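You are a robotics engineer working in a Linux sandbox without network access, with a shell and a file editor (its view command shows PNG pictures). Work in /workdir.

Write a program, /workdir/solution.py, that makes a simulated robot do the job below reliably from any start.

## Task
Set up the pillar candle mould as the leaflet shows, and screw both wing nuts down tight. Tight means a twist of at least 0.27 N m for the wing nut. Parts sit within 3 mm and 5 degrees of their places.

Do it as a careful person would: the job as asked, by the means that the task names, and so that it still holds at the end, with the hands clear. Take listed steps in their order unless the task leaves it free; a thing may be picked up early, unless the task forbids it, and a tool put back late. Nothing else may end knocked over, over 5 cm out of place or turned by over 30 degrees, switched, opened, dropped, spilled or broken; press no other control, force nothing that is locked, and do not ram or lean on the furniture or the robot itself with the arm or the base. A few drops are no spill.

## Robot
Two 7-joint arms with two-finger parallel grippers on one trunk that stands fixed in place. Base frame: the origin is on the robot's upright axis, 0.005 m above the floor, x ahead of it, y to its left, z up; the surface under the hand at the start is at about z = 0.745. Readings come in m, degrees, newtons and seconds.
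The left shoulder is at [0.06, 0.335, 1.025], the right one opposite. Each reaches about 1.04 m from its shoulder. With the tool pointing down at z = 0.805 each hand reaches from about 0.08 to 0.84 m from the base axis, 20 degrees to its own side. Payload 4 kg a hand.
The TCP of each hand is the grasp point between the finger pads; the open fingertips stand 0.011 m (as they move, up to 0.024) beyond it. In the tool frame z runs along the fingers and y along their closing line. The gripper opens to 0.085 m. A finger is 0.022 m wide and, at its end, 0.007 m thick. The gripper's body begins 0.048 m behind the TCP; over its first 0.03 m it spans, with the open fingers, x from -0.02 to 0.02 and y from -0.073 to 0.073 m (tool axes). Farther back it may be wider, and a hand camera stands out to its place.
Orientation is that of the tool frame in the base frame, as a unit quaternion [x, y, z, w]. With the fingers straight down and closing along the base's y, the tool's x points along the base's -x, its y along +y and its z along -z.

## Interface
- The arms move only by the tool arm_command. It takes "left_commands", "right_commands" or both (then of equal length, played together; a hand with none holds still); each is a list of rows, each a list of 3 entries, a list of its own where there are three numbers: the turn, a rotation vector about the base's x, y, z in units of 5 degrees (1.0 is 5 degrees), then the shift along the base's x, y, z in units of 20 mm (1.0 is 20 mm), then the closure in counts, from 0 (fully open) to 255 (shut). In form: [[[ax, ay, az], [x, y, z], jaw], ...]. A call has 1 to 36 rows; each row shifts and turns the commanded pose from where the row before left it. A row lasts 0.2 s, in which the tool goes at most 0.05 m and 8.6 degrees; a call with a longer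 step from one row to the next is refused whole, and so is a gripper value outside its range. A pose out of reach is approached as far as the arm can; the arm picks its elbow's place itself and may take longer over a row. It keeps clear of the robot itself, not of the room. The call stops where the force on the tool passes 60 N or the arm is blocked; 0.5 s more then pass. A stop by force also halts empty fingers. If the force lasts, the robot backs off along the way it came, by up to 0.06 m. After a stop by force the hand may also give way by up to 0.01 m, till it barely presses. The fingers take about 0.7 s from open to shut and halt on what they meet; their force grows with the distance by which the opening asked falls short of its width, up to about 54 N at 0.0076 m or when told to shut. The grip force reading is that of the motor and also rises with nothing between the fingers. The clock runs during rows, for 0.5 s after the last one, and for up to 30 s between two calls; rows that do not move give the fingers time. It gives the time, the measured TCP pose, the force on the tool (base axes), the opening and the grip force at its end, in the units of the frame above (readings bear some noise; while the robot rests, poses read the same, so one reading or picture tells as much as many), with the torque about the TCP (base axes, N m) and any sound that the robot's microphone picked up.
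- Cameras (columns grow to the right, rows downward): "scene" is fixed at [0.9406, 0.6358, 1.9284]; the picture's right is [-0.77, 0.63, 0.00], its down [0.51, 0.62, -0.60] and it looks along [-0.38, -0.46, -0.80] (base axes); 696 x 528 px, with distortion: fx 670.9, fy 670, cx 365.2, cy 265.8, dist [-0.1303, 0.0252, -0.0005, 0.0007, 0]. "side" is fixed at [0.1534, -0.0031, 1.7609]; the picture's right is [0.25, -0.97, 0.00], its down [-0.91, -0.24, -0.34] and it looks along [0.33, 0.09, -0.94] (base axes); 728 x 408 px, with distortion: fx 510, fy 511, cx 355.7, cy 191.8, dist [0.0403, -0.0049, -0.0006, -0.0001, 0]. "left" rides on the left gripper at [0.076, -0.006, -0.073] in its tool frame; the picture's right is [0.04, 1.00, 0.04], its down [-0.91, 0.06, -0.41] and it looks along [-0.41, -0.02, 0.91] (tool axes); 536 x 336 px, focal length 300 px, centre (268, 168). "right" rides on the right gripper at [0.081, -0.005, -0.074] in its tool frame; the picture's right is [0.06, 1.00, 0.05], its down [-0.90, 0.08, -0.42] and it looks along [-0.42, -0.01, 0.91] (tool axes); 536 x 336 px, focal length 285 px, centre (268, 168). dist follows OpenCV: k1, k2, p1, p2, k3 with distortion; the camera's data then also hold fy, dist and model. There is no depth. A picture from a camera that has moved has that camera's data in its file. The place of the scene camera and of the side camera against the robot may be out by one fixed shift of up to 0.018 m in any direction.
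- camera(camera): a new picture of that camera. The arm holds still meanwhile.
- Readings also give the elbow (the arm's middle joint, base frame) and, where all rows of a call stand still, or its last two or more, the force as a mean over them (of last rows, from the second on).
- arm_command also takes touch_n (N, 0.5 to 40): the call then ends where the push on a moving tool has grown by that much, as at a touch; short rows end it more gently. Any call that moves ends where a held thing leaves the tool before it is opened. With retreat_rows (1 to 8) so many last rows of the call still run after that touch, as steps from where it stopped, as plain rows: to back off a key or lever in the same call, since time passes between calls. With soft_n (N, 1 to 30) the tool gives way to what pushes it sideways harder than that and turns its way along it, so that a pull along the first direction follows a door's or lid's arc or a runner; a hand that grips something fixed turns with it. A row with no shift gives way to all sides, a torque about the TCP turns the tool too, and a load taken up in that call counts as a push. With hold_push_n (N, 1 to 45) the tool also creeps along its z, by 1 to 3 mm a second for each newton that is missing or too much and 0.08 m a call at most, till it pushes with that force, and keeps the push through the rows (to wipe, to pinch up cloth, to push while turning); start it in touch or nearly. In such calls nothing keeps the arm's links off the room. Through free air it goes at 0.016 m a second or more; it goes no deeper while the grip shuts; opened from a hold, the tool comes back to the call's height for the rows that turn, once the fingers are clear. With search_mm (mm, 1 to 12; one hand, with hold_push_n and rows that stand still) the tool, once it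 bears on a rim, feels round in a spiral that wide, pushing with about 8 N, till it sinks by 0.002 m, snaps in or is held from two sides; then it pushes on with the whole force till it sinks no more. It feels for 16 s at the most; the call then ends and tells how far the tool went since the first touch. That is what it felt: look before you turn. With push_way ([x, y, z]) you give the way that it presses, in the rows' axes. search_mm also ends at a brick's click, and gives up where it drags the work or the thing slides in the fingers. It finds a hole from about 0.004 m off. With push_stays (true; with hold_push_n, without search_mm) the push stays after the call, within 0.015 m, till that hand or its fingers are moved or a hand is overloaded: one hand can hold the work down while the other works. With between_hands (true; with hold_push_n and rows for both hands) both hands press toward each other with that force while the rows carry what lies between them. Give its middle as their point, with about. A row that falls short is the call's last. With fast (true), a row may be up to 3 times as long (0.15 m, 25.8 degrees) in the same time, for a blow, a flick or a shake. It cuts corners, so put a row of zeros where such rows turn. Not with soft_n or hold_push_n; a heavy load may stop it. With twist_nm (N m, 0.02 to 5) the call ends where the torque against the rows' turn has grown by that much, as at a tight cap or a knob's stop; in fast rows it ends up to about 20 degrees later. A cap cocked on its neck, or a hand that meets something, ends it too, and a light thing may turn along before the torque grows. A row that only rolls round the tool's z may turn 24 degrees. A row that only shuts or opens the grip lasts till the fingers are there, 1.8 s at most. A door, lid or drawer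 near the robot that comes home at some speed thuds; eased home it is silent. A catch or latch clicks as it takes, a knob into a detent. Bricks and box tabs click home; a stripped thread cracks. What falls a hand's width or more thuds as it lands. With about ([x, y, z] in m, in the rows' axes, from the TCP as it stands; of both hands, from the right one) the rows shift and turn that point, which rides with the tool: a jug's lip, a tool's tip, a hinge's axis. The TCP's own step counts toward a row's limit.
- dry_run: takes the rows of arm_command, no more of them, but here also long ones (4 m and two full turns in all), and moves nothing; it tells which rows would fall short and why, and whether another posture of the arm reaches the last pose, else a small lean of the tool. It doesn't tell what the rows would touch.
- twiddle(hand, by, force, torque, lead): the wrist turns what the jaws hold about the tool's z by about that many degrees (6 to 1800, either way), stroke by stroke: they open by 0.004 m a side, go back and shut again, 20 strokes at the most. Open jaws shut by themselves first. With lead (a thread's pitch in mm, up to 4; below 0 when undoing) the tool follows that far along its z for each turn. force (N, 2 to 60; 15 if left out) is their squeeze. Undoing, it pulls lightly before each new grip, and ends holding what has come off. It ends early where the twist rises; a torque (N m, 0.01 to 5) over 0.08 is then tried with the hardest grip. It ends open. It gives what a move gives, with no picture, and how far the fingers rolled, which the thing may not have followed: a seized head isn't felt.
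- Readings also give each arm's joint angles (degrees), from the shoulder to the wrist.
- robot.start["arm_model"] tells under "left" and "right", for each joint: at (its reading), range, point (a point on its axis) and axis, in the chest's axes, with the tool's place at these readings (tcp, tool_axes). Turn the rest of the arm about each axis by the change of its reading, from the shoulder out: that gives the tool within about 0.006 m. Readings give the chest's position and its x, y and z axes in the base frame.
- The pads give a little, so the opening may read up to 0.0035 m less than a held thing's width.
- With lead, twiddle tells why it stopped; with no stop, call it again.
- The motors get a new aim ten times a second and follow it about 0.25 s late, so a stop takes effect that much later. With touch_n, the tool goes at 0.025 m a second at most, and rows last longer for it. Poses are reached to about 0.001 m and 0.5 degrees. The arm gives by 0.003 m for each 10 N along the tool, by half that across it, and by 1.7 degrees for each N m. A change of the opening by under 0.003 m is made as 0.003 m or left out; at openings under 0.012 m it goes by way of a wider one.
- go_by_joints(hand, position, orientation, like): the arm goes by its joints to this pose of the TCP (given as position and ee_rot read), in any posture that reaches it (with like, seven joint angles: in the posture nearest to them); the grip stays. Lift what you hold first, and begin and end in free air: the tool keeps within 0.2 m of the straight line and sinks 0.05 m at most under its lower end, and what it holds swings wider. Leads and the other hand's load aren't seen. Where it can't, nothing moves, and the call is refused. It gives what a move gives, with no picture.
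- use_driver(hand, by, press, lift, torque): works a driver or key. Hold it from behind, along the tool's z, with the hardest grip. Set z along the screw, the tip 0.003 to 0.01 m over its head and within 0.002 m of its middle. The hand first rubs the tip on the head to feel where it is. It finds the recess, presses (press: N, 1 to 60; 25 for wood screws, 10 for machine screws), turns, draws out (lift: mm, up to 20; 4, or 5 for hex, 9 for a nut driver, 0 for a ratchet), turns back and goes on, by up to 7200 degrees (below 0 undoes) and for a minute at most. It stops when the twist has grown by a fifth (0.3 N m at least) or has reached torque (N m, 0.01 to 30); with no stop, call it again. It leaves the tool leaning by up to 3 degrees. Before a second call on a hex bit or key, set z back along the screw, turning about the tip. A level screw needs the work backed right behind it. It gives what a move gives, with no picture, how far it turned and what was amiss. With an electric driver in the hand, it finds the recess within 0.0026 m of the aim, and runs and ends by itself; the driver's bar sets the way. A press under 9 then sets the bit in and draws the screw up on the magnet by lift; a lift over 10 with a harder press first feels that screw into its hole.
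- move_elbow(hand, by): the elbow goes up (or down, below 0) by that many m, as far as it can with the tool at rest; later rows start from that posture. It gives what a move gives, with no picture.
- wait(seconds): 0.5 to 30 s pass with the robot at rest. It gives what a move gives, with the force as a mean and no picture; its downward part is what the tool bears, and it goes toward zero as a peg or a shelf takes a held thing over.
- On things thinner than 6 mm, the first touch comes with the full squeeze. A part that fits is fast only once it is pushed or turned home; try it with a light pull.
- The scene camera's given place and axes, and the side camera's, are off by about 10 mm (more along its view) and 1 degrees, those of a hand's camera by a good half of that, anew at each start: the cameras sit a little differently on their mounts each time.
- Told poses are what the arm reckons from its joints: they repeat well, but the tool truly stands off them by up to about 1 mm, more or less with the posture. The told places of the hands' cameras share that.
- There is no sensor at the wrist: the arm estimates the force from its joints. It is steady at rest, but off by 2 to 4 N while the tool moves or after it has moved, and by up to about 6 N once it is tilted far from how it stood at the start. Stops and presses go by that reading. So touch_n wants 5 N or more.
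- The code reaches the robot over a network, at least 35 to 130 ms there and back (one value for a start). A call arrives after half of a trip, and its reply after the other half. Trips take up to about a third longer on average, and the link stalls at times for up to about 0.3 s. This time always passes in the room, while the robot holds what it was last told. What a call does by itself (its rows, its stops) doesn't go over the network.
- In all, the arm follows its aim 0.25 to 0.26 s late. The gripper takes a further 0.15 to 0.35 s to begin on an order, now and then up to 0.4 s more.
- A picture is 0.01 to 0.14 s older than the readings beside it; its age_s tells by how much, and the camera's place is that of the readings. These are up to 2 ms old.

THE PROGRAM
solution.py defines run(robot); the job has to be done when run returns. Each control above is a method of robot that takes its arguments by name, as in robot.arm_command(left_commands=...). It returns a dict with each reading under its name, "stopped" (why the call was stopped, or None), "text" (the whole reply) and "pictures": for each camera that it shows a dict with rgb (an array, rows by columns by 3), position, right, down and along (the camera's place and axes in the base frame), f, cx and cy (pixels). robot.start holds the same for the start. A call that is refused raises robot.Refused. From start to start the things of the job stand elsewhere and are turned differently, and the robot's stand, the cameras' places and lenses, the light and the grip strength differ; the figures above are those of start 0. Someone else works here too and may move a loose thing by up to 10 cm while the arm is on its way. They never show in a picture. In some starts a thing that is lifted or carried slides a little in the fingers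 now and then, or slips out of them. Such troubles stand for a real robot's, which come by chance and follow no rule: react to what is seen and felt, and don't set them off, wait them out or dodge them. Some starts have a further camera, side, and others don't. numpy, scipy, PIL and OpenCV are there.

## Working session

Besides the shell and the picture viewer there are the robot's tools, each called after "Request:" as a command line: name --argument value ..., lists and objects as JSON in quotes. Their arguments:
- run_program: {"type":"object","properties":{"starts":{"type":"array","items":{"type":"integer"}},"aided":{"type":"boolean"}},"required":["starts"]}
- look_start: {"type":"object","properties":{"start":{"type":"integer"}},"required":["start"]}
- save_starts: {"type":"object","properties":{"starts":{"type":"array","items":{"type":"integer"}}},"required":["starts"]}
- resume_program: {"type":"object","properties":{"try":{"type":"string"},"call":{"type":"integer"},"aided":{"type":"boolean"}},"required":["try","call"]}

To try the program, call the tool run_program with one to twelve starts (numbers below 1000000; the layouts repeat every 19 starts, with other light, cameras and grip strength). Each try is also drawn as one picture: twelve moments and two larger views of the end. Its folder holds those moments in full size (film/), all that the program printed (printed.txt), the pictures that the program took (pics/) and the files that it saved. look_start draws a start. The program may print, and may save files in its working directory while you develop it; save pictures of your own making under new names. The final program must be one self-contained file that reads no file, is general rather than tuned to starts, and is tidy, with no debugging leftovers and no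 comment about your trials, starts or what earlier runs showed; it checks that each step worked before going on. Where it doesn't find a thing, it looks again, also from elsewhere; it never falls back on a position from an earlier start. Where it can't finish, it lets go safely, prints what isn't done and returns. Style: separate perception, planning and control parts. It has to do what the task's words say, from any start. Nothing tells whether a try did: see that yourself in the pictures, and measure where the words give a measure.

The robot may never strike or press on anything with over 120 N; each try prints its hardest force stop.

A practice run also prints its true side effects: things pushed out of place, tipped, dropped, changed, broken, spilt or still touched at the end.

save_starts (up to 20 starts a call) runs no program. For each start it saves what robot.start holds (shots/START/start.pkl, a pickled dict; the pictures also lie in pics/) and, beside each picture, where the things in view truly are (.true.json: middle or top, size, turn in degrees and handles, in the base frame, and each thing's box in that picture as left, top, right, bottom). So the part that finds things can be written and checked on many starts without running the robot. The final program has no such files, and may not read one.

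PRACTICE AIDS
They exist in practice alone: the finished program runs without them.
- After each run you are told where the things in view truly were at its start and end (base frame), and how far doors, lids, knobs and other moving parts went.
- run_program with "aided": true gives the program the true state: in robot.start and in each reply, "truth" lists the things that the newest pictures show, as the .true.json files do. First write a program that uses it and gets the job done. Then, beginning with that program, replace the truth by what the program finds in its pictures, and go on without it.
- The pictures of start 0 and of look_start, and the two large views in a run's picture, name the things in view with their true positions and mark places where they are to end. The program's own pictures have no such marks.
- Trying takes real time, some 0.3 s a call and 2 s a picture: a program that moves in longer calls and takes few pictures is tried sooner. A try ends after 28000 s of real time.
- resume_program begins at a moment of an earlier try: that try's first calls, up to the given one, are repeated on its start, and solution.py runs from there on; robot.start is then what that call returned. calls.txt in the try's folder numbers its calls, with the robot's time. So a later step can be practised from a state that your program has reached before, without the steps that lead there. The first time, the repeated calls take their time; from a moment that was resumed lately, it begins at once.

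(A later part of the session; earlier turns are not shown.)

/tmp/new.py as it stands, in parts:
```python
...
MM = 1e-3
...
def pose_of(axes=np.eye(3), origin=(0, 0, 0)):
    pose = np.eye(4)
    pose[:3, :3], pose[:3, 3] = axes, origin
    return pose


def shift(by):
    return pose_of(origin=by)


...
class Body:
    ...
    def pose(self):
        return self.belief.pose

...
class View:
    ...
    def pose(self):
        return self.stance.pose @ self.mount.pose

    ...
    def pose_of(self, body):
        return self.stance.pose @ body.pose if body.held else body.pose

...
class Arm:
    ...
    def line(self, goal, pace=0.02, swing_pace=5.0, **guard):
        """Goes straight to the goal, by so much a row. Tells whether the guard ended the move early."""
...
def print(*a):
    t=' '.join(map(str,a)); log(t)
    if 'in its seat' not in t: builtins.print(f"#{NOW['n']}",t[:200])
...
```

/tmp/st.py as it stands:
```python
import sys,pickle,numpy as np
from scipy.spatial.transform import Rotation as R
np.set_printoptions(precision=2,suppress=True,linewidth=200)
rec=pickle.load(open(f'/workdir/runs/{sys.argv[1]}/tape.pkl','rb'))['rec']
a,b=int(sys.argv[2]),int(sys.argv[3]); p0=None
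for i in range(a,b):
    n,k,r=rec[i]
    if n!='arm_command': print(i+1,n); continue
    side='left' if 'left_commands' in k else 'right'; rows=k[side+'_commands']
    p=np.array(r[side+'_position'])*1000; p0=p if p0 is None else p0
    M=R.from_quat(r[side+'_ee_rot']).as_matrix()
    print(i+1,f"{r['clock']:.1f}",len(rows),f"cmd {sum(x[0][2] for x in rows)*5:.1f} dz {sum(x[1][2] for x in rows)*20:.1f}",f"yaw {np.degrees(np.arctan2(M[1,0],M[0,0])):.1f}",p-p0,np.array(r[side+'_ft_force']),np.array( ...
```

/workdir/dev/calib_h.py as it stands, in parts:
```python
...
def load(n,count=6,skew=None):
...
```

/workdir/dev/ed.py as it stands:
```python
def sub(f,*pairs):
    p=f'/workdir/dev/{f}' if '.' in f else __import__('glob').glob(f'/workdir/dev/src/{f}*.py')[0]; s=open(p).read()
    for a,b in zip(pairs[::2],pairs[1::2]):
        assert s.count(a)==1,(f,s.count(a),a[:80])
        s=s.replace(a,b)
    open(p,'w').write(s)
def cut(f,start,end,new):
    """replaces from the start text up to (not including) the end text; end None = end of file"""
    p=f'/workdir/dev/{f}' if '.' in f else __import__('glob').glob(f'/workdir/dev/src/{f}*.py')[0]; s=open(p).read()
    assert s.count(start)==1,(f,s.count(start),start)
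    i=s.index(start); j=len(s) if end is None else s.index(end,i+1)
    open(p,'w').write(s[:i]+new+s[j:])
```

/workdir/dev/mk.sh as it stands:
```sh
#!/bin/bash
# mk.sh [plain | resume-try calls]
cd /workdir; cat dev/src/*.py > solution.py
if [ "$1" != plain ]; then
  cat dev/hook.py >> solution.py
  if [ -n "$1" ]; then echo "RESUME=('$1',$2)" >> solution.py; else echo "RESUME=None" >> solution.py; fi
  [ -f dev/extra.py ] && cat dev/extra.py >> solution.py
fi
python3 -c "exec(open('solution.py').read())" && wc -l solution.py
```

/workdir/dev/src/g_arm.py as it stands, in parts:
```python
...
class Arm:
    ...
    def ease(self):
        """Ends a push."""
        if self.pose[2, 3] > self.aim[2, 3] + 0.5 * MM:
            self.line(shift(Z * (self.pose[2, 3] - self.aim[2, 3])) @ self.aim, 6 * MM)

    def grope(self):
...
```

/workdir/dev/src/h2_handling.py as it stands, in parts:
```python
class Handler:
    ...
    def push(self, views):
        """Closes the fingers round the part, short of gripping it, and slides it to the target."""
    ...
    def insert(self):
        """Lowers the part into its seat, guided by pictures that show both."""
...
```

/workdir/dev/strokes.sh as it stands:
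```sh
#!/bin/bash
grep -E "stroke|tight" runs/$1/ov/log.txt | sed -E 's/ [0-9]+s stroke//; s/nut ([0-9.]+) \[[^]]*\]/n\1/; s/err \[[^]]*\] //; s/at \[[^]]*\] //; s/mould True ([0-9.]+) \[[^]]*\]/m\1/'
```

```bash
cd /workdir && for s in 177 145 182 183 184 185; do echo == $s; dev/strokes.sh 057_start$s | grep -B1 "A wing nut is tight" | grep '^#' | sed -E 's/ n0.*S /  /' | cut -c1-260; done; for s in 145 183 177; do echo == $s; grep -n "mould True" runs/057_start$s/ov/log.txt | sed -E 's/^[0-9]+:(#[0-9]+) [0-9]+s (.{0,14}).*mould True ([0-9.]+) \[([^]]*)\] (-?[0-9.]+).*/\1 \2 | \3 \4 \5/' | awk '{y=$NF; a=$(NF-3); b=$(NF-2); if (y>0.9||y<-0.9||a*a+b*b>1.5) print}' | cut -c1-100 | tr '\n' ';'; echo; done
python - <<'E'
import glob,pickle,numpy as np
for f in sorted(glob.glob('/workdir/runs/057*/tape.pkl')):
    rec=pickle.load(open(f,'rb'))['rec']
    print(f.split('/')[-2],max(np.linalg.norm(r[s+'_ft_force']) for _,_,r in rec if not isinstance(r,str) for s in ('left','right') if s+'_ft_force' in r).round(1))
E
```

```text
== 177
#426 -90>21 w3.2>3.7 sunk 1.2  26/.05 36/.01 44/.04 45/.05 47/.39 47/.42 47/.39 46/.60 46/.71 46/.57 46/.58 45/.60
#660 -114>21 w3.2>3.7 sunk 1.5  32/.04 44/.27 47/.30 50/.28 52/.49 52/.55 52/.55 51/.64 51/.54 51/.59 51/.57 52/.53
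== 145
#411 -92>67 w3.1>3.6 sunk 3.0  30/.07 41/-.03 46/-.01 47/-.01 47/.45 46/.47 48/.51 46/.44 47/.39 45/.44 44/.52 44/.52 45/.56 47/.49 46/.67
#616 -92>67 w3.1>3.6 sunk 4.5  24/.18 34/.01 42/.04 44/.04 46/.04 47/.36 49/.60 46/.58 49/.61 46/.44 46/.59 46/.66 48/.74
== 182
#406 -92>5 w3.6>3.6 sunk 2.4  42/.00 46/.01 46/.04 44/.37 45/.37 45/.53 46/.60 45/.50 45/.63 45/.59 46/.60
#577 -91>7 w3.6>3.6 sunk 1.9  33/-.06 44/-.10 45/-.10 48/-.07 46/.34 47/.40 47/.40 46/.50 46/.48 46/.53 48/.59 48/.50
== 183
#431 -92>58 w3.2>3.5 sunk 2.7  30/-.06 40/-.04 46/-.08 47/-.06 47/.55 49/.54 48/.53 47/.44 48/.43 47/.58 44/.64 46/.67
#731 -90>49 w3.2>3.5 sunk 2.1  26/.08 37/.08 42/.11 47/.15 49/.16 48/.39 46/.55 49/.55 48/.60 48/.65 49/.61 49/.55 47/.52
== 184
#404 -90>76 w3.2>3.5 sunk 1.0  36/.04 44/-.06 47/.03 49/-.03 47/.40 48/.35 49/.41 47/.22 48/.54 48/.63 48/.58 48/.58
#572 -90>78 w3.2>3.5 sunk 1.2  32/.09 42/-.02 48/-.06 50/-.04 50/.25 49/.30 48/.23 49/.32 49/.57 49/.49 48/.56 50/.69 50/.64
== 185
#459 -111>29 w3.6>3.6 sunk 1.4  29/-.16 39/-.10 43/-.13 46/-.10 46/.39 46/.43 46/.71 46/.71 46/.59 46/.61 45/.59 46/.51
#687 -119>22 w3.6>3.6 sunk 1.5  40/-.12 46/-.14 49/-.18 50/-.19 49/.25 50/.58 49/.50 48/.69 47/.56 47/.47 49/.55 48/.48
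== 145
#385 stroke -91>89  | 0.87 -3.2 -1.1 -0.1 0.7;#411 stroke -92>67  | 0.86 -2.7 -0.7 -0. 0.7;#469  | 0.81 -3.1 -9.8 -0.2 -9.2;#591 stroke -92>87  | 0.78 -3.6 -1.6 0.2 -0.4;#616 stroke -92>67  | 0.78 -3.3 -0.8 -0.1 -0.0;
== 183
#407 stroke -92>88  | 0.71 -0.7 -1.1 0.1 0.8;#491  | 0.62 -2.7 -1.9 -0. -0.5;#544 stroke -30>90  | 0.58 -2.3 -0.4 0.4 -0.3;#607 stroke -43>90  | 0.64 -2.2 -0.8 0.1 -0.5;#638 stroke 31>90 w | 0.58 -4.9 -1.5 0.1 -0.4;#672 stroke -91>89  | 0.66 -2.9 -1.2 -0.2 -0.8;#694 stroke -91>-60 | 0.65 -2.1 -1.1 0.1 -0.3;#706 stroke -60>90  | 0.70 -1.7 0. 0.3 -0.0;#731 stroke -90>49  | 0.66 -0.7 -1.2 -0.2 -0.6;
== 177
#402 stroke -90>90  | 0.79 -1.4 1.3 -0. 0.5;#511  | 0.66 -2. 6. -0.8 -3.7;#540 stroke 0>65 w3 | 0.78 -1.5 -0.1 0.4 -0.9;#549 stroke -115>65 | 0.71 4.3 2.8 -0.4 0.3;#626 stroke -114>66 | 0.72 2.2 1.3 -0.1 -0.2;#637 stroke -114>66 | 0.73 2.2 1.2 -0.1 0.0;#660 stroke -114>21 | 0.69 1.5 2.1 0.1 -0.6;
057_start145 49.3
057_start177 52.1
057_start182 48.2
057_start183 49.6
057_start184 51.1
057_start185 50.5
```

```bash
cd /workdir && dev/strokes.sh 057_start183 | tail -17 | cut -c1-230; python /tmp/st.py 057_start183 586 640 | cut -c1-130
```

```text
#534 -91>-30 w3.2>3.2 sunk 1.2 n0.69 gap 6.2 m0.70 -0.0 | 3/-.12 8/-.13 -0/.01S 23/.03 36/.06 40/.08 44/.05 46/.02 46/.20 46/.30 46/.21 47/.10 46/.05 46/-.04
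#544 -30>90 w3.2>3.2 sunk 0.3 n0.68 gap 6.2 m0.58 -0.3 | 4/.01 7/.01 7/.29
#554 -90>89 w3.2>3.2 sunk 0.4 n0.71 gap 5.7 m0.68 -0.3 | 4/-.07 7/-.06 8/.01
#564 -91>89 w3.2>3.2 sunk 0.5 n0.68 gap 4.9 m0.67 -0.0 | 4/.10 8/.10 7/.05
#574 -91>90 w3.2>3.2 sunk 0.5 n0.69 gap 4.4 m0.65 0.0 | 5/.10 7/.10 10/.05
#597 -91>-43 w3.2>3.2 sunk 1.5 n0.66 gap 3.9 m0.68 -0.0 | 4/-.10 6/-.10 -1/.05S 23/.07 35/.04 40/.06 44/.05 46/.04 45/.10 46/.13 44/.29 45/.17 45/.22 44/.18 43/.25 45/.09
#607 -43>90 w3.2>3.2 sunk 0.3 n0.71 gap 4.0 m0.64 -0.5 | 3/.04 6/.04 7/.00
#628 -91>31 w3.2>3.5 sunk 1.2 n0.68 gap 3.4 m0.66 -0.1 | 4/-.08 6/-.06 -1/-.01S 23/.02 34/-.03 41/-.12 44/-.03 46/-.04 47/.06 45/.13 46/.07 44/.13 43/.09 45/.23
#638 31>90 w3.2>3.2 sunk 0.2 n0.75 gap 3.4 m0.58 -0.4 | 3/.09 7/.09 8/.11
#648 -90>90 w3.2>3.2 sunk 0.5 n0.70 gap 3.0 m0.71 -0.0 | 6/.17 8/.18 10/.18
#660 -90>89 w3.2>3.2 sunk 1.4 n0.68 gap 2.2 m0.70 -0.0 | 20/.19 30/.20 35/.18 37/.16 34/-.04
#672 -91>89 w3.2>3.2 sunk 1.3 n0.66 gap 1.6 m0.66 -0.8 | 19/.06 30/.10 33/.09 37/.11 34/.11
#694 -91>-60 w3.2>3.5 sunk 0.8 n0.66 gap 1.0 m0.65 -0.3 | 21/-.09 29/-.11 34/-.10 38/-.12 2/.07S 25/.08 38/.04 44/.05 47/.07 48/.22 48/-.03 48/.03 46/.01 45/.07 46/-.01
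#706 -60>90 w3.2>3.2 sunk 1.6 n0.74 gap 0.9 m0.70 -0.0 | 21/.08 30/.10 35/.10 39/.12 36/.01
#731 -90>49 w3.2>3.5 sunk 2.1 n0.71 gap 0.4 m0.66 -0.6 | 20/.08 30/.10 35/.05 39/.06 1/.00S 26/.08 37/.08 42/.11 47/.15 49/.16 48/.39 46/.55 49/.55 48/.60 48/.65 49/.61 49/.55 47/.52
A wing nut is tight.
The mould is set up and both wing nuts are tight.
587 881.5 2 cmd 0.0 dz -5.0 yaw 102.0 [0. 0. 0.] [-5.3 -4.4 40.1] [0.12 0.32 0.06] 0.0032 None
588 882.3 1 cmd 0.0 dz -3.1 yaw 101.9 [-0.1 -0.1  0. ] [-4.3 -4.  44.3] [0.12 0.39 0.05] 0.0032 None
589 883.1 1 cmd 0.0 dz -1.6 yaw 101.9 [-0.1 -0.2 -0.1] [-4.  -2.7 46.5] [0.21 0.35 0.04] 0.0035 None
590 884.0 2 cmd -4.0 dz 0.0 yaw 97.9 [-0.2 -0.2 -0.3] [-2.1 -2.7 45. ] [0.15 0.59 0.1 ] 0.0035 None
591 885.0 2 cmd -4.0 dz 0.0 yaw 94.1 [-0.2 -0.2 -0.4] [-5.3 -2.9 45.6] [0.28 0.06 0.13] 0.0032 None
592 886.0 2 cmd -4.0 dz 0.0 yaw 90.3 [-0.4 -0.3 -0.5] [-4.8 -3.5 44. ] [0.42 0.23 0.29] 0.0035 None
593 886.9 2 cmd -4.0 dz 0.0 yaw 86.1 [-0.4 -0.1 -0.5] [-4.9 -3.2 45.2] [0.24 0.18 0.17] 0.0032 None
594 887.9 2 cmd -4.0 dz 0.0 yaw 81.9 [-0.5 -0.2 -0.5] [-5.  -1.8 45.1] [-0.21  0.23  0.22] 0.0032 None
595 888.9 2 cmd -4.0 dz 0.0 yaw 78.2 [-0.6 -0.2 -0.6] [-6.1 -4.4 43.7] [ 0.25 -0.15  0.18] 0.0032 None
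596 889.9 2 cmd -4.0 dz 0.0 yaw 74.1 [-0.6 -0.3 -0.6] [-4.3 -3.7 43.4] [0.2  0.26 0.25] 0.0032 None
597 890.9 2 cmd -4.0 dz 0.0 yaw 70.3 [-0.8 -0.2 -0.7] [-4.3 -3.8 44.8] [0.29 0.33 0.09] 0.0032 None
598 892.6 6 cmd 0.0 dz 35.5 yaw 69.8 [-1.6 -2.3 -0.6] [ 4.2  2.6 -1. ] [ 0.4  -0.15  0.19] 0.0032 None
599 894.5 1 cmd 0.0 dz 0.0 yaw 70.0 [-3.7 -3.  -1.4] [ 1.6 -0.5 -1.6] [0.35 0.1  0.15] 0.0464 None
600 895.3 1 cmd 0.2 dz 0.0 yaw 70.0 [-3.7 -3.  -1.4] [ 1.6 -0.5 -1.6] [0.35 0.1  0.15] 0.0464 None
601 896.1 1 cmd 0.0 dz 0.0 yaw 70.0 [-3.7 -3.1 -1.4] [ 1.7 -0.6 -1.6] [0.35 0.11 0.15] 0.0464 None
602 camera
603 897.0 1 cmd 0.3 dz 2.3 yaw 70.6 [-2.1 -1.   0.5] [ 1.9 -1.7 -3.4] [0.51 0.23 0.1 ] 0.0464 None
604 898.4 1 cmd 0.0 dz 0.0 yaw 70.6 [-1.5 -1.6  0.5] [ 1.1 -2.2 -2.4] [0.53 0.12 0.04] 0.0032 None
605 899.4 2 cmd 0.0 dz -4.3 yaw 70.5 [-1.5 -1.6  0.5] [-0.5 -3.   2.8] [0.46 0.2  0.04] 0.0032 None
606 900.2 1 cmd 0.0 dz -2.4 yaw 70.5 [-1.5 -1.6  0.5] [-1.1 -3.4  5.8] [0.44 0.21 0.04] 0.0032 None
607 902.9 7 cmd -132.8 dz -0.4 yaw -62.0 [-1.5  0.1  0.2] [-0.3  0.8  7.1] [0.   0.17 0.  ] 0.0032 None
608 903.9 2 cmd 0.0 dz 6.4 yaw -62.1 [-1.5  0.1  0.2] [ 1.8  2.4 -1.4] [ 0.06  0.11 -0.01] 0.0032 None
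609 905.8 1 cmd 0.0 dz 0.0 yaw -62.1 [-2.3 -0.9 -0.2] [ 1.2 -0.4 -2.1] [0.19 0.18 0.15] 0.0464 None
610 908.9 8 cmd 179.7 dz 0.0 yaw 117.5 [-1.9 -1.3  0.2] [ 1.6 -0.5 -2. ] [0.34 0.33 0.09] 0.0464 None
611 909.7 1 cmd 0.0 dz 0.0 yaw 117.3 [-2.1 -1.   0.2] [ 1.3 -0.5 -2.1] [0.34 0.29 0.1 ] 0.0464 None
612 camera
613 910.6 1 cmd 0.7 dz -0.1 yaw 118.3 [-1.3 -1.8 -0.9] [ 2.5 -0.9 -1.8] [0.35 0.24 0.01] 0.0464 None
614 912.2 1 cmd 0.0 dz 0.0 yaw 118.3 [-0.9 -1.7 -0.4] [ 3.1 -0.6 -1.9] [ 0.56 -0.01 -0.08] 0.0032 None
615 913.2 2 cmd 0.0 dz -4.3 yaw 118.3 [-0.9 -1.7 -0.5] [ 1.  -2.5  4. ] [ 0.58  0.07 -0.08] 0.0032 None
616 914.0 1 cmd 0.0 dz -2.2 yaw 118.2 [-0.9 -1.7 -0.5] [ 1.9 -1.6  6.2] [ 0.56  0.06 -0.06] 0.0032 None
617 917.6 9 cmd -180.0 dz -0.6 yaw 21.1 [-2.1 -1.5 -0.6] [ 2.8 -0.3 -0.6] [ 0.17  0.3  -0.01] 0.0032 stopped in row 6 (right hand)
618 919.2 5 cmd 0.0 dz -17.9 yaw 21.0 [-2.2 -1.6 -0.7] [-4.6 -4.4 22.9] [0.04 0.65 0.02] 0.0032 None
619 920.4 3 cmd 0.0 dz -9.5 yaw 21.0 [-2.4 -1.7 -0.8] [-6.1 -5.4 33.8] [ 0.11  0.63 -0.03] 0.0032 None
620 921.4 2 cmd 0.0 dz -5.6 yaw 21.0 [-2.5 -1.8 -1. ] [-7.2 -4.8 40.7] [ 0.03  0.4  -0.12] 0.0032 None
621 922.1 1 cmd 0.0 dz -3.1 yaw 21.0 [-2.8 -1.7 -1.1] [-4.4 -5.5 44.3] [ 0.22  0.33 -0.03] 0.0032 None
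622 922.9 1 cmd 0.0 dz -1.8 yaw 21.0 [-2.9 -1.8 -1.2] [-2.  -3.1 46.1] [ 0.11  0.29 -0.04] 0.0032 None
623 923.9 2 cmd -4.0 dz 0.0 yaw 17.1 [-3.  -1.6 -1.3] [-3.4 -2.  46.6] [0.01 0.01 0.06] 0.0032 None
624 924.8 2 cmd -4.0 dz 0.0 yaw 13.2 [-3.  -1.7 -1.4] [-2.3 -3.5 45.2] [0.13 0.26 0.13] 0.0032 None
625 925.8 2 cmd -4.0 dz 0.0 yaw 9.2 [-3.1 -1.5 -1.4] [-2.5 -4.  46.2] [0.45 0.15 0.07] 0.0032 None
626 926.8 2 cmd -4.0 dz 0.0 yaw 5.5 [-3.  -1.5 -1.4] [-2.7 -2.1 43.6] [0.3  0.09 0.13] 0.0032 None
627 927.8 2 cmd -4.0 dz 0.0 yaw 1.3 [-3.  -1.5 -1.5] [-2.9 -1.8 43.3] [ 0.11 -0.05  0.09] 0.0035 None
628 928.8 2 cmd -4.0 dz 0.0 yaw -2.8 [-3.1 -1.4 -1.6] [-2.  -2.7 44.8] [0.3  0.31 0.23] 0.0035 None
629 930.8 7 cmd 0.0 dz 36.8 yaw -3.0 [-6.5 -4.5 -1.7] [ 7.   2.6 -1.3] [ 0.31 -0.17  0.09] 0.0032 None
630 932.6 1 cmd 0.0 dz 0.0 yaw -3.0 [-6.9 -4.7 -1.8] [ 2.8 -0.5 -1. ] [0.2  0.38 0.16] 0.0467 None
631 933.4 1 cmd -0.2 dz 0.0 yaw -3.1 [-8.7 -5.5 -1.8] [ 2.  -3.2  1.1] [0.43 0.32 0.14] 0.0467 None
632 934.1 1 cmd 0.0 dz 0.0 yaw -3.0 [-8.8 -5.2 -1.8] [ 1.8 -3.2  1.7] [0.45 0.27 0.13] 0.0467 None
633 camera
634 935.6 1 cmd -0.2 dz 2.0 yaw -3.0 [-5.3 -4.1 -0.6] [ 0.6 -1.3 -2.9] [0.38 0.2  0.06] 0.0467 None
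635 937.2 1 cmd 0.0 dz 0.0 yaw -3.0 [-5.5 -4.3  0.5] [-0.7 -1.5 -2.4] [0.34 0.03 0.1 ] 0.0032 None
636 938.2 2 cmd 0.0 dz -4.3 yaw -3.0 [-5.5 -4.3  0.5] [-1.7 -2.   3. ] [0.3  0.14 0.09] 0.0032 None
637 938.9 1 cmd 0.0 dz -2.4 yaw -3.0 [-5.5 -4.3  0.4] [-2.7 -2.8  7.1] [0.28 0.22 0.09] 0.0032 None
638 940.3 3 cmd -59.4 dz -0.2 yaw -62.3 [-5.5 -4.1  0.3] [-2.3 -1.7  7.6] [0.19 0.26 0.11] 0.0032 None
639 941.3 2 cmd 0.0 dz 6.9 yaw -62.4 [-5.4 -4.1  0.3] [ 0.5 -0.8 -2. ] [0.24 0.16 0.11] 0.0032 None
640 943.1 1 cmd 0.0 dz 0.0 yaw -62.4 [-5.4 -4.1  0.4] [ 1.  -0.5 -2. ] [0.22 0.17 0.08] 0.0467 None
```

```bash
cd /workdir && python - <<'E'
import sys; sys.path.insert(0,'dev')
from ed import *
sub('g_arm','''        """Ends a push."""
        if self.pose[2, 3] > self.aim[2, 3] + 0.5 * MM:
            self.line(shift(Z * (self.pose[2, 3] - self.aim[2, 3])) @ self.aim, 6 * MM)
''','''        """Ends a push by aiming at the place where the tool stands."""
        if self.pose[2, 3] > self.aim[2, 3] + 0.5 * MM:
            self.line(pose_of(self.aim[:3, :3], self.pose[:3, 3]), 6 * MM)
''')
E
grep -n "\.ease()" dev/src/*.py; dev/mk.sh
```

```text
dev/src/h2_handling.py:128:        arm.ease()
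dev/src/h2_handling.py:140:        arm.ease()
dev/src/h2_handling.py:179:            arm.ease()
2590 solution.py
```

Request:
run_program --starts '[177,145,183,186]'

```text
start 177: the program ran to its end; ended at 1044 s after 668 calls; force stops 0; side effects: none; picture: runs/058_start177/film.png
truly, at the start (base frame, m): mould base middle [0.492, 0.053, 0.814], turned 114.0 degrees; wick pin middle [0.383, 0.384, 0.818], turned -74.0 degrees; mould half middle [0.4, 0.226, 0.81], turned 104.0 degrees; mould half middle [0.516, 0.202, 0.81], turned -116.0 degrees; clamp band middle [0.476, -0.378, 0.773], turned -90.0 degrees; top bar middle [0.611, -0.253, 0.775], turned -73.0 degrees; wing nut middle [0.574, -0.382, 0.769], turned 103.0 degrees; wing nut middle [0.512, -0.147, 0.767], turned 150.0 degrees; mould clamp board middle [0.544, -0.275, 0.761], turned -80.0 degrees; mould half board middle [0.494, 0.329, 0.758], turned -79.0 degrees; mould leaflet middle [0.793, 0.038, 0.885], turned -84.0 degrees
truly, at the end (base frame, m): mould base middle [0.509, 0.077, 0.814], turned 98.0 degrees; wick pin middle [0.508, 0.077, 0.815], turned -112.0 degrees; mould half middle [0.507, 0.09, 0.81], turned 98.0 degrees; mould half middle [0.51, 0.064, 0.81], turned -81.0 degrees; clamp band middle [0.509, 0.078, 0.816], turned -82.0 degrees; top bar middle [0.509, 0.077, 0.862], turned -82.0 degrees; wing nut middle [0.5, 0.135, 0.877], turned -168.0 degrees; wing nut middle [0.517, 0.02, 0.877], turned 7.0 degrees
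#429 A wing nut is tight.
#663 A wing nut is tight.
#668 The mould is set up and both wing nuts are tight.

start 145: the program ran to its end; ended at 1027 s after 652 calls; force stops 0; side effects: none; picture: runs/058_start145/film.png
truly, at the start (base frame, m): mould base middle [0.581, -0.038, 0.82], turned 15.0 degrees; wick pin middle [0.659, 0.268, 0.825], turned 163.0 degrees; mould half middle [0.563, 0.327, 0.816], turned -63.0 degrees; mould half middle [0.531, 0.268, 0.816], turned 14.0 degrees; clamp band middle [0.558, -0.218, 0.78], turned 127.0 degrees; top bar middle [0.632, -0.333, 0.779], turned -39.0 degrees; wing nut middle [0.438, -0.414, 0.776], turned -11.0 degrees; wing nut middle [0.458, -0.221, 0.775], turned -17.0 degrees; mould half board middle [0.654, 0.272, 0.764], turned -98.0 degrees; mould clamp board middle [0.567, -0.323, 0.768], turned -98.0 degrees
truly, at the end (base frame, m): mould base middle [0.58, -0.031, 0.82], turned 8.0 degrees; wick pin middle [0.58, -0.031, 0.821], turned 113.0 degrees; mould half middle [0.568, -0.033, 0.817], turned -171.0 degrees; mould half middle [0.594, -0.029, 0.817], turned 8.0 degrees; clamp band middle [0.581, -0.031, 0.822], turned -172.0 degrees; top bar middle [0.58, -0.031, 0.868], turned 8.0 degrees; wing nut middle [0.638, -0.023, 0.883], turned -32.0 degrees; wing nut middle [0.523, -0.04, 0.883], turned -91.0 degrees
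#448 A wing nut is tight.
#647 A wing nut is tight.
#652 The mould is set up and both wing nuts are tight.

start 183: the simulator could not run this start; take another

start 186: the simulator could not run this start; take another
```

```bash
cd /workdir; df -h . /tmp | cat; du -sh runs; ls runs/058_start183 runs/058_start186 2>&1 | head; for s in 177 145; do echo == $s; grep -n "mould True" runs/058_start$s/ov/log.txt | sed -E 's/^[0-9]+:(#[0-9]+) [0-9]+s (.{0,14}).*mould True ([0-9.]+) \[([^]]*)\] (-?[0-9.]+).*/\1 \2 | \3 \4 \5/' | awk '{y=$NF; a=$(NF-3); b=$(NF-2); if (y>0.9||y<-0.9||a*a+b*b>1.5) print}' | cut -c1-100 | tr '\n' ';'; echo; done;  python /tmp/st.py 058_start177 604 664 | cut -c1-110
```

```text
Filesystem      Size  Used Avail Use% Mounted on
/dev/vda        252G   19G   63G  24% /
/dev/vda        252G   19G   63G  24% /
18G	runs
runs/058_start183:
ov
pics
printed.txt
solution.py

runs/058_start186:
ov
pics
printed.txt
== 177
#404 stroke -90>90  | 0.82 2. -1.3 0.1 -0.8;#523  | 0.70 5.3 0.6 -0.1 -6.8;
== 145

605 948.8 9 cmd -180.0 dz -0.6 yaw -52.2 [0. 0. 0.] [-1.2 -2.4  6.3] [0.05 0.03 0.11] 0.0032 None
606 949.5 1 cmd 0.0 dz 4.2 yaw -52.2 [0. 0. 0.] [ 0.4 -1.3  0.1] [ 0.07 -0.04  0.11] 0.0032 None
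607 950.9 1 cmd 0.0 dz 0.0 yaw -52.2 [0. 0. 0.] [ 0.2 -1.5  0.2] [ 0.08 -0.04  0.08] 0.0465 None
608 953.8 8 cmd 179.8 dz 0.0 yaw 127.7 [ 0.2 -0.7 -0.5] [ 0.7 -0.9 -1.6] [0.03 0.03 0.13] 0.0465 None
609 954.5 1 cmd 0.0 dz 0.0 yaw 127.4 [ 0.2 -0.6 -0.1] [ 0.4 -0.7 -1.6] [-0.01 -0.02  0.13] 0.0465 None
610 camera
611 955.4 1 cmd 0.4 dz 0.3 yaw 127.4 [0.3 1.4 0.1] [ 0.4 -0.2 -1.1] [-0.07 -0.07  0.12] 0.0465 None
612 957.2 1 cmd 0.0 dz 0.0 yaw 127.9 [0.6 1.  0. ] [-0.4 -0.7 -0.4] [-0.08 -0.08  0.14] 0.0032 None
613 958.1 2 cmd 0.0 dz -4.3 yaw 127.8 [0.6 1.  0. ] [-0.9 -1.7  6. ] [-0.12 -0.03  0.16] 0.0032 None
614 960.9 9 cmd -180.0 dz -0.6 yaw -52.1 [ 1.3  0.8 -0.6] [-3.7 -2.1  8. ] [ 0.1  -0.2   0.24] 0.0032 None
615 961.6 1 cmd 0.0 dz 4.1 yaw -52.1 [ 1.7  1.  -0.6] [-2.7 -2.8  2.4] [ 0.16 -0.23  0.25] 0.0032 None
616 963.0 1 cmd 0.0 dz 0.0 yaw -52.1 [ 1.9  1.2 -0.5] [-1.6 -1.2  2.1] [ 0.12 -0.27  0.22] 0.0465 None
617 965.9 8 cmd 179.9 dz 0.0 yaw 128.0 [ 2.2  0.9 -0.7] [-1.5 -1.7  0. ] [ 0.11 -0.18  0.19] 0.0465 None
618 966.6 1 cmd 0.0 dz 0.0 yaw 127.7 [ 1.7  1.3 -1. ] [-1.4 -1.6  0.5] [ 0.09 -0.2   0.18] 0.0465 None
619 camera
620 967.5 1 cmd 0.4 dz 0.6 yaw 127.7 [1.6 1.3 0.3] [-0.8 -1.5 -0.3] [ 0.1  -0.13  0.2 ] 0.0465 None
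621 969.1 1 cmd 0.0 dz 0.0 yaw 127.7 [1.5 1.3 0.1] [-0.9 -1.5 -0.3] [ 0.1  -0.16  0.2 ] 0.0032 None
622 970.5 4 cmd 0.0 dz -15.0 yaw 127.7 [1.5 1.5 0.1] [-3.8 -6.  23.6] [ 0.01 -0.01  0.21] 0.0032 None
623 971.4 2 cmd 0.0 dz -6.5 yaw 127.8 [ 1.6  1.9 -0.1] [-3.4 -5.3 32.6] [ 0.02 -0.04  0.18] 0.0032 None
624 972.2 1 cmd 0.0 dz -3.2 yaw 127.5 [ 1.6  1.8 -0.1] [-3.7 -5.5 38.7] [ 0.05 -0.03  0.17] 0.0032 None
625 978.7 30 cmd -180.0 dz -0.6 yaw -51.7 [ 1.6  2.3 -1.1] [-6.4 -4.4 37.1] [-0.23 -0.45  0.13] 0.0032 None
626 980.3 5 cmd 0.0 dz 24.6 yaw -52.3 [ 1.9  2.4 -1.1] [-0.7 -0.8  0.7] [-0.23 -0.69  0.16] 0.0032 None
627 981.7 1 cmd 0.0 dz 0.0 yaw -52.3 [ 1.5  2.5 -0.4] [-2.3 -2.2 -0.2] [ 0.17 -0.41  0.1 ] 0.0467 None
628 985.2 9 cmd 181.0 dz 0.0 yaw 129.1 [ 1.   2.5 -0.5] [-1.3 -0.6  0.5] [-0.13 -0.33  0.13] 0.0467 None
629 986.0 1 cmd 0.0 dz 0.0 yaw 128.8 [ 1.2  2.6 -0.3] [-1.3 -0.4  0.6] [-0.15 -0.29  0.13] 0.0467 None
630 camera
631 986.9 1 cmd -1.0 dz -0.7 yaw 128.0 [ 1.4  2.6 -1.5] [-0.3 -1.3  1.3] [-0.1  -0.17  0.03] 0.0467 None
632 988.6 1 cmd 0.0 dz 0.0 yaw 127.9 [ 1.3  2.6 -1.7] [-0.7 -1.7  0.9] [-0.08 -0.13  0.  ] 0.0032 None
633 990.0 4 cmd 0.0 dz -15.0 yaw 127.9 [ 1.3  2.7 -1.7] [-3.5 -6.  24.5] [-0.11  0.02  0.03] 0.0032 None
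634 991.0 2 cmd 0.0 dz -6.6 yaw 127.9 [ 1.5  2.9 -1.7] [-3.8 -6.5 33.1] [-0.05  0.    0.08] 0.0032 None
635 991.7 1 cmd 0.0 dz -3.5 yaw 127.9 [ 1.4  2.9 -1.7] [-3.5 -6.2 39.4] [-0.07 -0.03  0.09] 0.0032 None
636 1001.1 30 cmd -180.0 dz -0.6 yaw -52.0 [ 1.9  2.9 -2.4] [-7.  -5.3 35.5] [-0.27 -0.43  0.16] 0.0032 None
637 1003.4 5 cmd 0.0 dz 24.3 yaw -52.0 [ 2.2  3.1 -2.4] [-1.9 -0.1 -0.3] [-0.04 -0.54  0.14] 0.0032 None
638 1005.5 1 cmd 0.0 dz 0.0 yaw -52.0 [ 2.4  2.7 -1.9] [-0.7 -1.5  0. ] [ 0.21 -0.21  0.18] 0.0465 None
639 1009.1 8 cmd 179.8 dz 0.0 yaw 127.7 [ 2.3  2.8 -1. ] [-1.4 -2.   1.2] [ 0.12 -0.22  0.22] 0.0465 None
640 1009.9 1 cmd 0.0 dz 0.0 yaw 127.5 [ 2.   2.9 -2.1] [-1.3 -1.5  1.3] [ 0.07 -0.25  0.22] 0.0465 None
641 camera
642 1010.8 1 cmd 0.6 dz 0.5 yaw 128.3 [ 2.6  3.7 -0.7] [-1.  -2.2  2.2] [ 0.13 -0.31  0.12] 0.0465 None
643 1012.3 1 cmd 0.0 dz 0.0 yaw 128.3 [ 2.5  3.5 -0.7] [-1.4 -2.9  1.8] [ 0.12 -0.29  0.07] 0.0032 None
644 1013.7 4 cmd 0.0 dz -15.0 yaw 128.3 [ 2.6  3.7 -0.7] [-3.8 -7.  25.7] [ 0.07 -0.16  0.11] 0.0032 None
645 1014.6 2 cmd 0.0 dz -6.5 yaw 128.3 [ 2.8  4.  -0.7] [-3.4 -6.1 36.4] [ 0.07 -0.23  0.11] 0.0032 None
646 1015.4 1 cmd 0.0 dz -2.6 yaw 128.3 [ 2.8  4.  -0.7] [-3.9 -6.8 39.8] [ 0.04 -0.22  0.12] 0.0032 None
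647 1019.4 30 cmd -180.0 dz -0.6 yaw 33.8 [ 3.4  4.  -1.4] [-2.9 -0.5  1.9] [-0.04 -0.64  0.11] 0.0032 stopped
648 1020.9 5 cmd 0.0 dz -17.9 yaw 34.1 [ 4.2  4.9 -1.6] [-5.3 -5.1 29.9] [-0.29 -0.26  0.08] 0.0032 None
649 1021.9 2 cmd 0.0 dz -7.9 yaw 34.0 [ 4.1  4.9 -1.7] [-6.  -5.9 42.2] [-0.32 -0.2   0.11] 0.0032 None
650 1022.6 1 cmd 0.0 dz -3.5 yaw 34.0 [ 4.   4.9 -1.8] [-6.  -5.3 46.2] [-0.27 -0.32  0.1 ] 0.0032 None
651 1023.4 1 cmd 0.0 dz -2.0 yaw 34.0 [ 3.9  4.8 -1.9] [-5.5 -4.6 48.9] [-0.21 -0.37  0.1 ] 0.0032 None
652 1024.4 2 cmd -4.0 dz 0.0 yaw 30.4 [ 3.9  4.8 -2. ] [-6.4 -7.  49. ] [-0.05 -0.44  0.27] 0.0032 None
653 1025.3 2 cmd -4.0 dz 0.0 yaw 26.6 [ 3.9  4.8 -2. ] [-6.3 -5.8 47.3] [-0.25 -0.31  0.3 ] 0.0032 None
654 1026.3 2 cmd -4.0 dz 0.0 yaw 22.4 [ 4.   4.7 -2.1] [-4.9 -5.2 47.9] [-0.33 -0.26  0.34] 0.0037 None
655 1027.2 2 cmd -4.0 dz 0.0 yaw 18.8 [ 3.9  4.8 -2.1] [-5.5 -4.  47.3] [-0.36 -0.3   0.48] 0.0037 None
656 1028.2 2 cmd -3.6 dz 0.0 yaw 15.0 [ 4.4  5.8 -2. ] [-2.9 -4.7 47.1] [-0.16 -0.22  0.51] 0.0037 None
657 1029.1 2 cmd -2.6 dz 0.0 yaw 12.8 [ 4.4  5.7 -2.1] [-2.7 -3.5 45.2] [ 0.15 -0.51  0.56] 0.0037 None
658 1030.1 2 cmd -2.2 dz 0.0 yaw 10.4 [ 4.6  6.4 -2.2] [-3.1 -5.3 45.8] [ 0.37 -0.45  0.69] 0.0037 None
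659 1030.9 1 cmd -1.2 dz 0.0 yaw 9.4 [ 4.7  6.6 -2.2] [-3.  -4.7 45.9] [ 0.25 -0.2   0.65] 0.0037 None
660 1031.6 1 cmd -0.7 dz 0.0 yaw 8.7 [ 4.9  6.8 -2.3] [-4.1 -4.  45.7] [ 0.23 -0.61  0.58] 0.0037 None
661 1032.4 1 cmd -1.3 dz 0.0 yaw 7.1 [ 4.9  6.9 -2.3] [-0.8 -2.5 46.1] [ 0.06 -0.32  0.65] 0.0037 None
662 1034.1 6 cmd 0.0 dz 30.3 yaw 6.6 [ 5.3  7.1 -2.2] [-2.6 -2.3  0.7] [ 0.22 -0.95  0.27] 0.0032 None
663 1035.5 1 cmd 0.0 dz 0.0 yaw 6.7 [ 5.   6.9 -2.2] [-0.3 -0.5 -0.8] [-0.08 -0.27  0.15] 0.0467 None
664 1036.6 3 cmd 0.0 dz 26.8 yaw 6.7 [ 4.7  6.7 24.1] [-0.7  0.3 -0.8] [-0.14 -0.26  0.07] 0.0467 None
```

```bash
cd /workdir && for s in 183 186; do echo == $s; cat runs/058_start$s/printed.txt | head -5; tail -n 2 runs/058_start$s/ov/log.txt | cut -c1-200; ls -l --time-style=full-iso runs/058_start$s/ov/log.txt; done; ls -l --time-style=full-iso runs/058_start1{77,45}/ov/log.txt runs/058_start177/solution.py; for r in 056_start177 057_start177 058_start177 058_start145; do echo == $r; grep -E "stroke|seat True" runs/$r/ov/log.txt | sed -E 's/^(#[0-9]+) [0-9]+s (stroke|seat).*at \[([^]]*)\].*/\1 \2 \3/' | awk '{printf "%s%s %s,%s; ", $1, substr($2,2,1), $3, $4}'; echo; done
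```

```text
== 183
#458 A wing nut is tight.
#700 1056s stroke -90>19 w3.2>3.2 sunk 3.1 nut 0.69 [-0.3 -0. -0.] gap 1.5 at [634.8 -23.5 885.1] mould True 0.65 [-0.3 -0. -0.2] -0.1 | 19/-.12 29/-.10 34/-.11 36/-.09 1/-.02S 23/.00 36/.05 42/.03 46
#726 1084s stroke 20>53 w3.2>3.5 sunk 3.3 nut 0.66 [0.5 -0.5 -0.8] gap 0.3 at [635.3 -24.1 883.9] mould True 0.58 [0.1 0.1 0.1] -0.5 | 21/.02 30/.09 36/.11 38/.08 41/.12 2/.02S 24/.04 36/.10 43/.12 44
-rw-r--r-- 1 agent agent 10580 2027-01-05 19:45:26.759981355 +0000 runs/058_start183/ov/log.txt
== 186
#512 A wing nut is tight.
#657 982s stroke -89>90 w3.6>3.6 sunk 3.0 nut 0.69 [-0. 0.1 -0.1] gap 1.8 at [392.7 -8.7 893.7] mould True 0.60 [-0.1 0.1 -0.2] -0.0 | 29/.05 36/.08 38/-.03 35/-.01
#677 1014s stroke -89>73 w3.6>3.6 sunk 3.6 nut 0.70 [-0.1 -0.2 0.1] gap 1.1 at [392.6 -8.9 893.1] mould True 0.61 [-0.1 -0.3 0.2] -0.0 | 29/-.13 36/-.13 39/-.08 0/.03S 37/-.01 46/.02 49/.00 47/.00 47/
-rw-r--r-- 1 agent agent 10015 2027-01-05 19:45:11.843980810 +0000 runs/058_start186/ov/log.txt
-rw-r--r-- 1 agent agent  10284 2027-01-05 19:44:22.566168711 +0000 runs/058_start145/ov/log.txt
-rw-r--r-- 1 agent agent  10277 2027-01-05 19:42:16.288670257 +0000 runs/058_start177/ov/log.txt
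-rw-r--r-- 1 agent agent 126173 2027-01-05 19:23:56.766819074 +0000 runs/058_start177/solution.py
== 056_start177
#88e 492.1,52.7; #127e 492.9,52.6; #165e 492.5,52.4; #203e 492.9,53.; #240e 492.7,52.9; #302t 470.7,106.1; #311t 471.2,106.1; #320t 471.4,106.6; #329t 470.8,108.1; #338t 470.7,108.6; #347t 471.2,109.6; #356t 472.,110.2; #365t 472.5,111.5; #375t 472.6,112.2; #387t 472.6,112.5; #399t 471.4,110.1; #423t 469.3,107.9; #546t 494.6,-5.5; #555t 495.1,-5.6; #564t 495.5,-5.; #573t 495.9,-4.2; #582t 496.3,-3.4; #591t 496.7,-3.; #600t 497.7,-2.2; #609t 497.5,-1.2; #620t 497.3,-0.6; #631t 495.9,-0.5; #642t 494.7,-1.4; #666t 493.5,-2.1; 
== 057_start177
#88e 492.3,52.5; #127e 493.,52.7; #165e 492.6,52.5; #203e 492.8,52.7; #239e 492.9,52.7; #306t 469.2,106.4; #316t 469.3,107.3; #325t 468.8,107.6; #334t 468.7,108.1; #343t 469.2,108.6; #352t 469.8,109.; #361t 470.4,109.3; #370t 471.1,110.3; #379t 472.,111.6; #391t 472.3,112.; #402t 471.,110.1; #426t 470.1,109.4; #540t 505.4,-4.9; #549t 501.7,-1.5; #558t 501.6,-0.8; #567t 501.3,-1.; #577t 501.4,-1.1; #586t 500.6,-1.9; #595t 500.2,-0.9; #604t 500.7,-0.5; #615t 501.,-0.6; #626t 498.9,1.; #637t 497.1,2.8; #660t 494.,3.5; 
== 058_start177
#86e 492.3,52.6; #126e 492.9,52.8; #164e 492.5,52.6; #203e 492.6,52.9; #239e 492.8,52.9; #308t 468.9,105.4; #317t 469.4,106.; #326t 470.1,107.1; #335t 471.4,108.; #344t 472.3,109.; #353t 473.,109.6; #362t 474.3,110.6; #371t 475.3,111.4; #380t 475.9,112.3; #392t 476.8,113.; #404t 478.1,115.6; #427t 478.5,116.2; #542t 506.6,8.8; #551t 507.6,9.5; #560t 508.4,9.8; #569t 508.2,10.3; #578t 508.1,11.; #587t 509.3,11.9; #596t 510.,12.6; #605t 511.1,12.7; #614t 512.1,13.1; #625t 513.2,14.1; #636t 513.2,15.1; #661t 514.2,16.1; 
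== 058_start145
#85e 581.2,-37.4; #119e 581.1,-37.4; #153e 581.4,-37.7; #190e 581.8,-37.1; #224e 581.6,-37.; #314t 526.2,-52.2; #323t 525.5,-51.8; #332t 525.3,-51.7; #341t 525.2,-51.3; #350t 524.8,-51.5; #359t 524.5,-51.3; #368t 524.6,-50.8; #377t 524.1,-50.9; #386t 523.7,-50.8; #398t 523.3,-50.6; #410t 523.5,-50.3; #422t 523.7,-50.1; #446t 523.5,-50.4; #515t 636.4,-22.6; #525t 635.7,-22.8; #535t 635.4,-22.9; #545t 635.1,-23.2; #555t 635.1,-23.3; #565t 634.9,-23.7; #574t 635.1,-23.5; #583t 634.9,-23.5; #593t 634.8,-23.7; #606t 634.6,-24.1; #619t 634.5,-24.1; #645t 634.6,-24.; 
```

```bash
cd /workdir && dev/mk.sh plain && cp solution.py dev/final_v6.py && diff dev/final_v5.py dev/final_v6.py; awk 'length>120' solution.py | wc -l
```

```text
2478 solution.py
1909c1909
<         """Ends a push."""
---
>         """Ends a push by aiming at the place where the tool stands."""
1911c1911
<             self.line(shift(Z * (self.pose[2, 3] - self.aim[2, 3])) @ self.aim, 6 * MM)
---
>             self.line(pose_of(self.aim[:3, :3], self.pose[:3, 3]), 6 * MM)
2216c2216
< FIRM_PUSH = 42
---
> LIGHT_PUSH, FIRM_PUSH, HARD_PUSH = 12, 42, 50
2282c2282
<         arm.press(FIRM_PUSH if near else 12)
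---
>         arm.press(FIRM_PUSH if near else LIGHT_PUSH)
2294,2295c2294,2295
<         arm, twists = self.arm, []
<         arm.press(FIRM_PUSH)
---
>         arm, twists, step = self.arm, [], 4
>         arm.press(HARD_PUSH)
2297c2297
<             arm.spin(np.interp(sum(twists[-2:]) / 2, (0.2, 0.55), (4, 0.5)), 2)
---
>             arm.spin(step, 2)
2298a2299
>             step = np.interp(np.mean(twists[-2:]), (0.2, 0.52), (4, 0.5))
0
```

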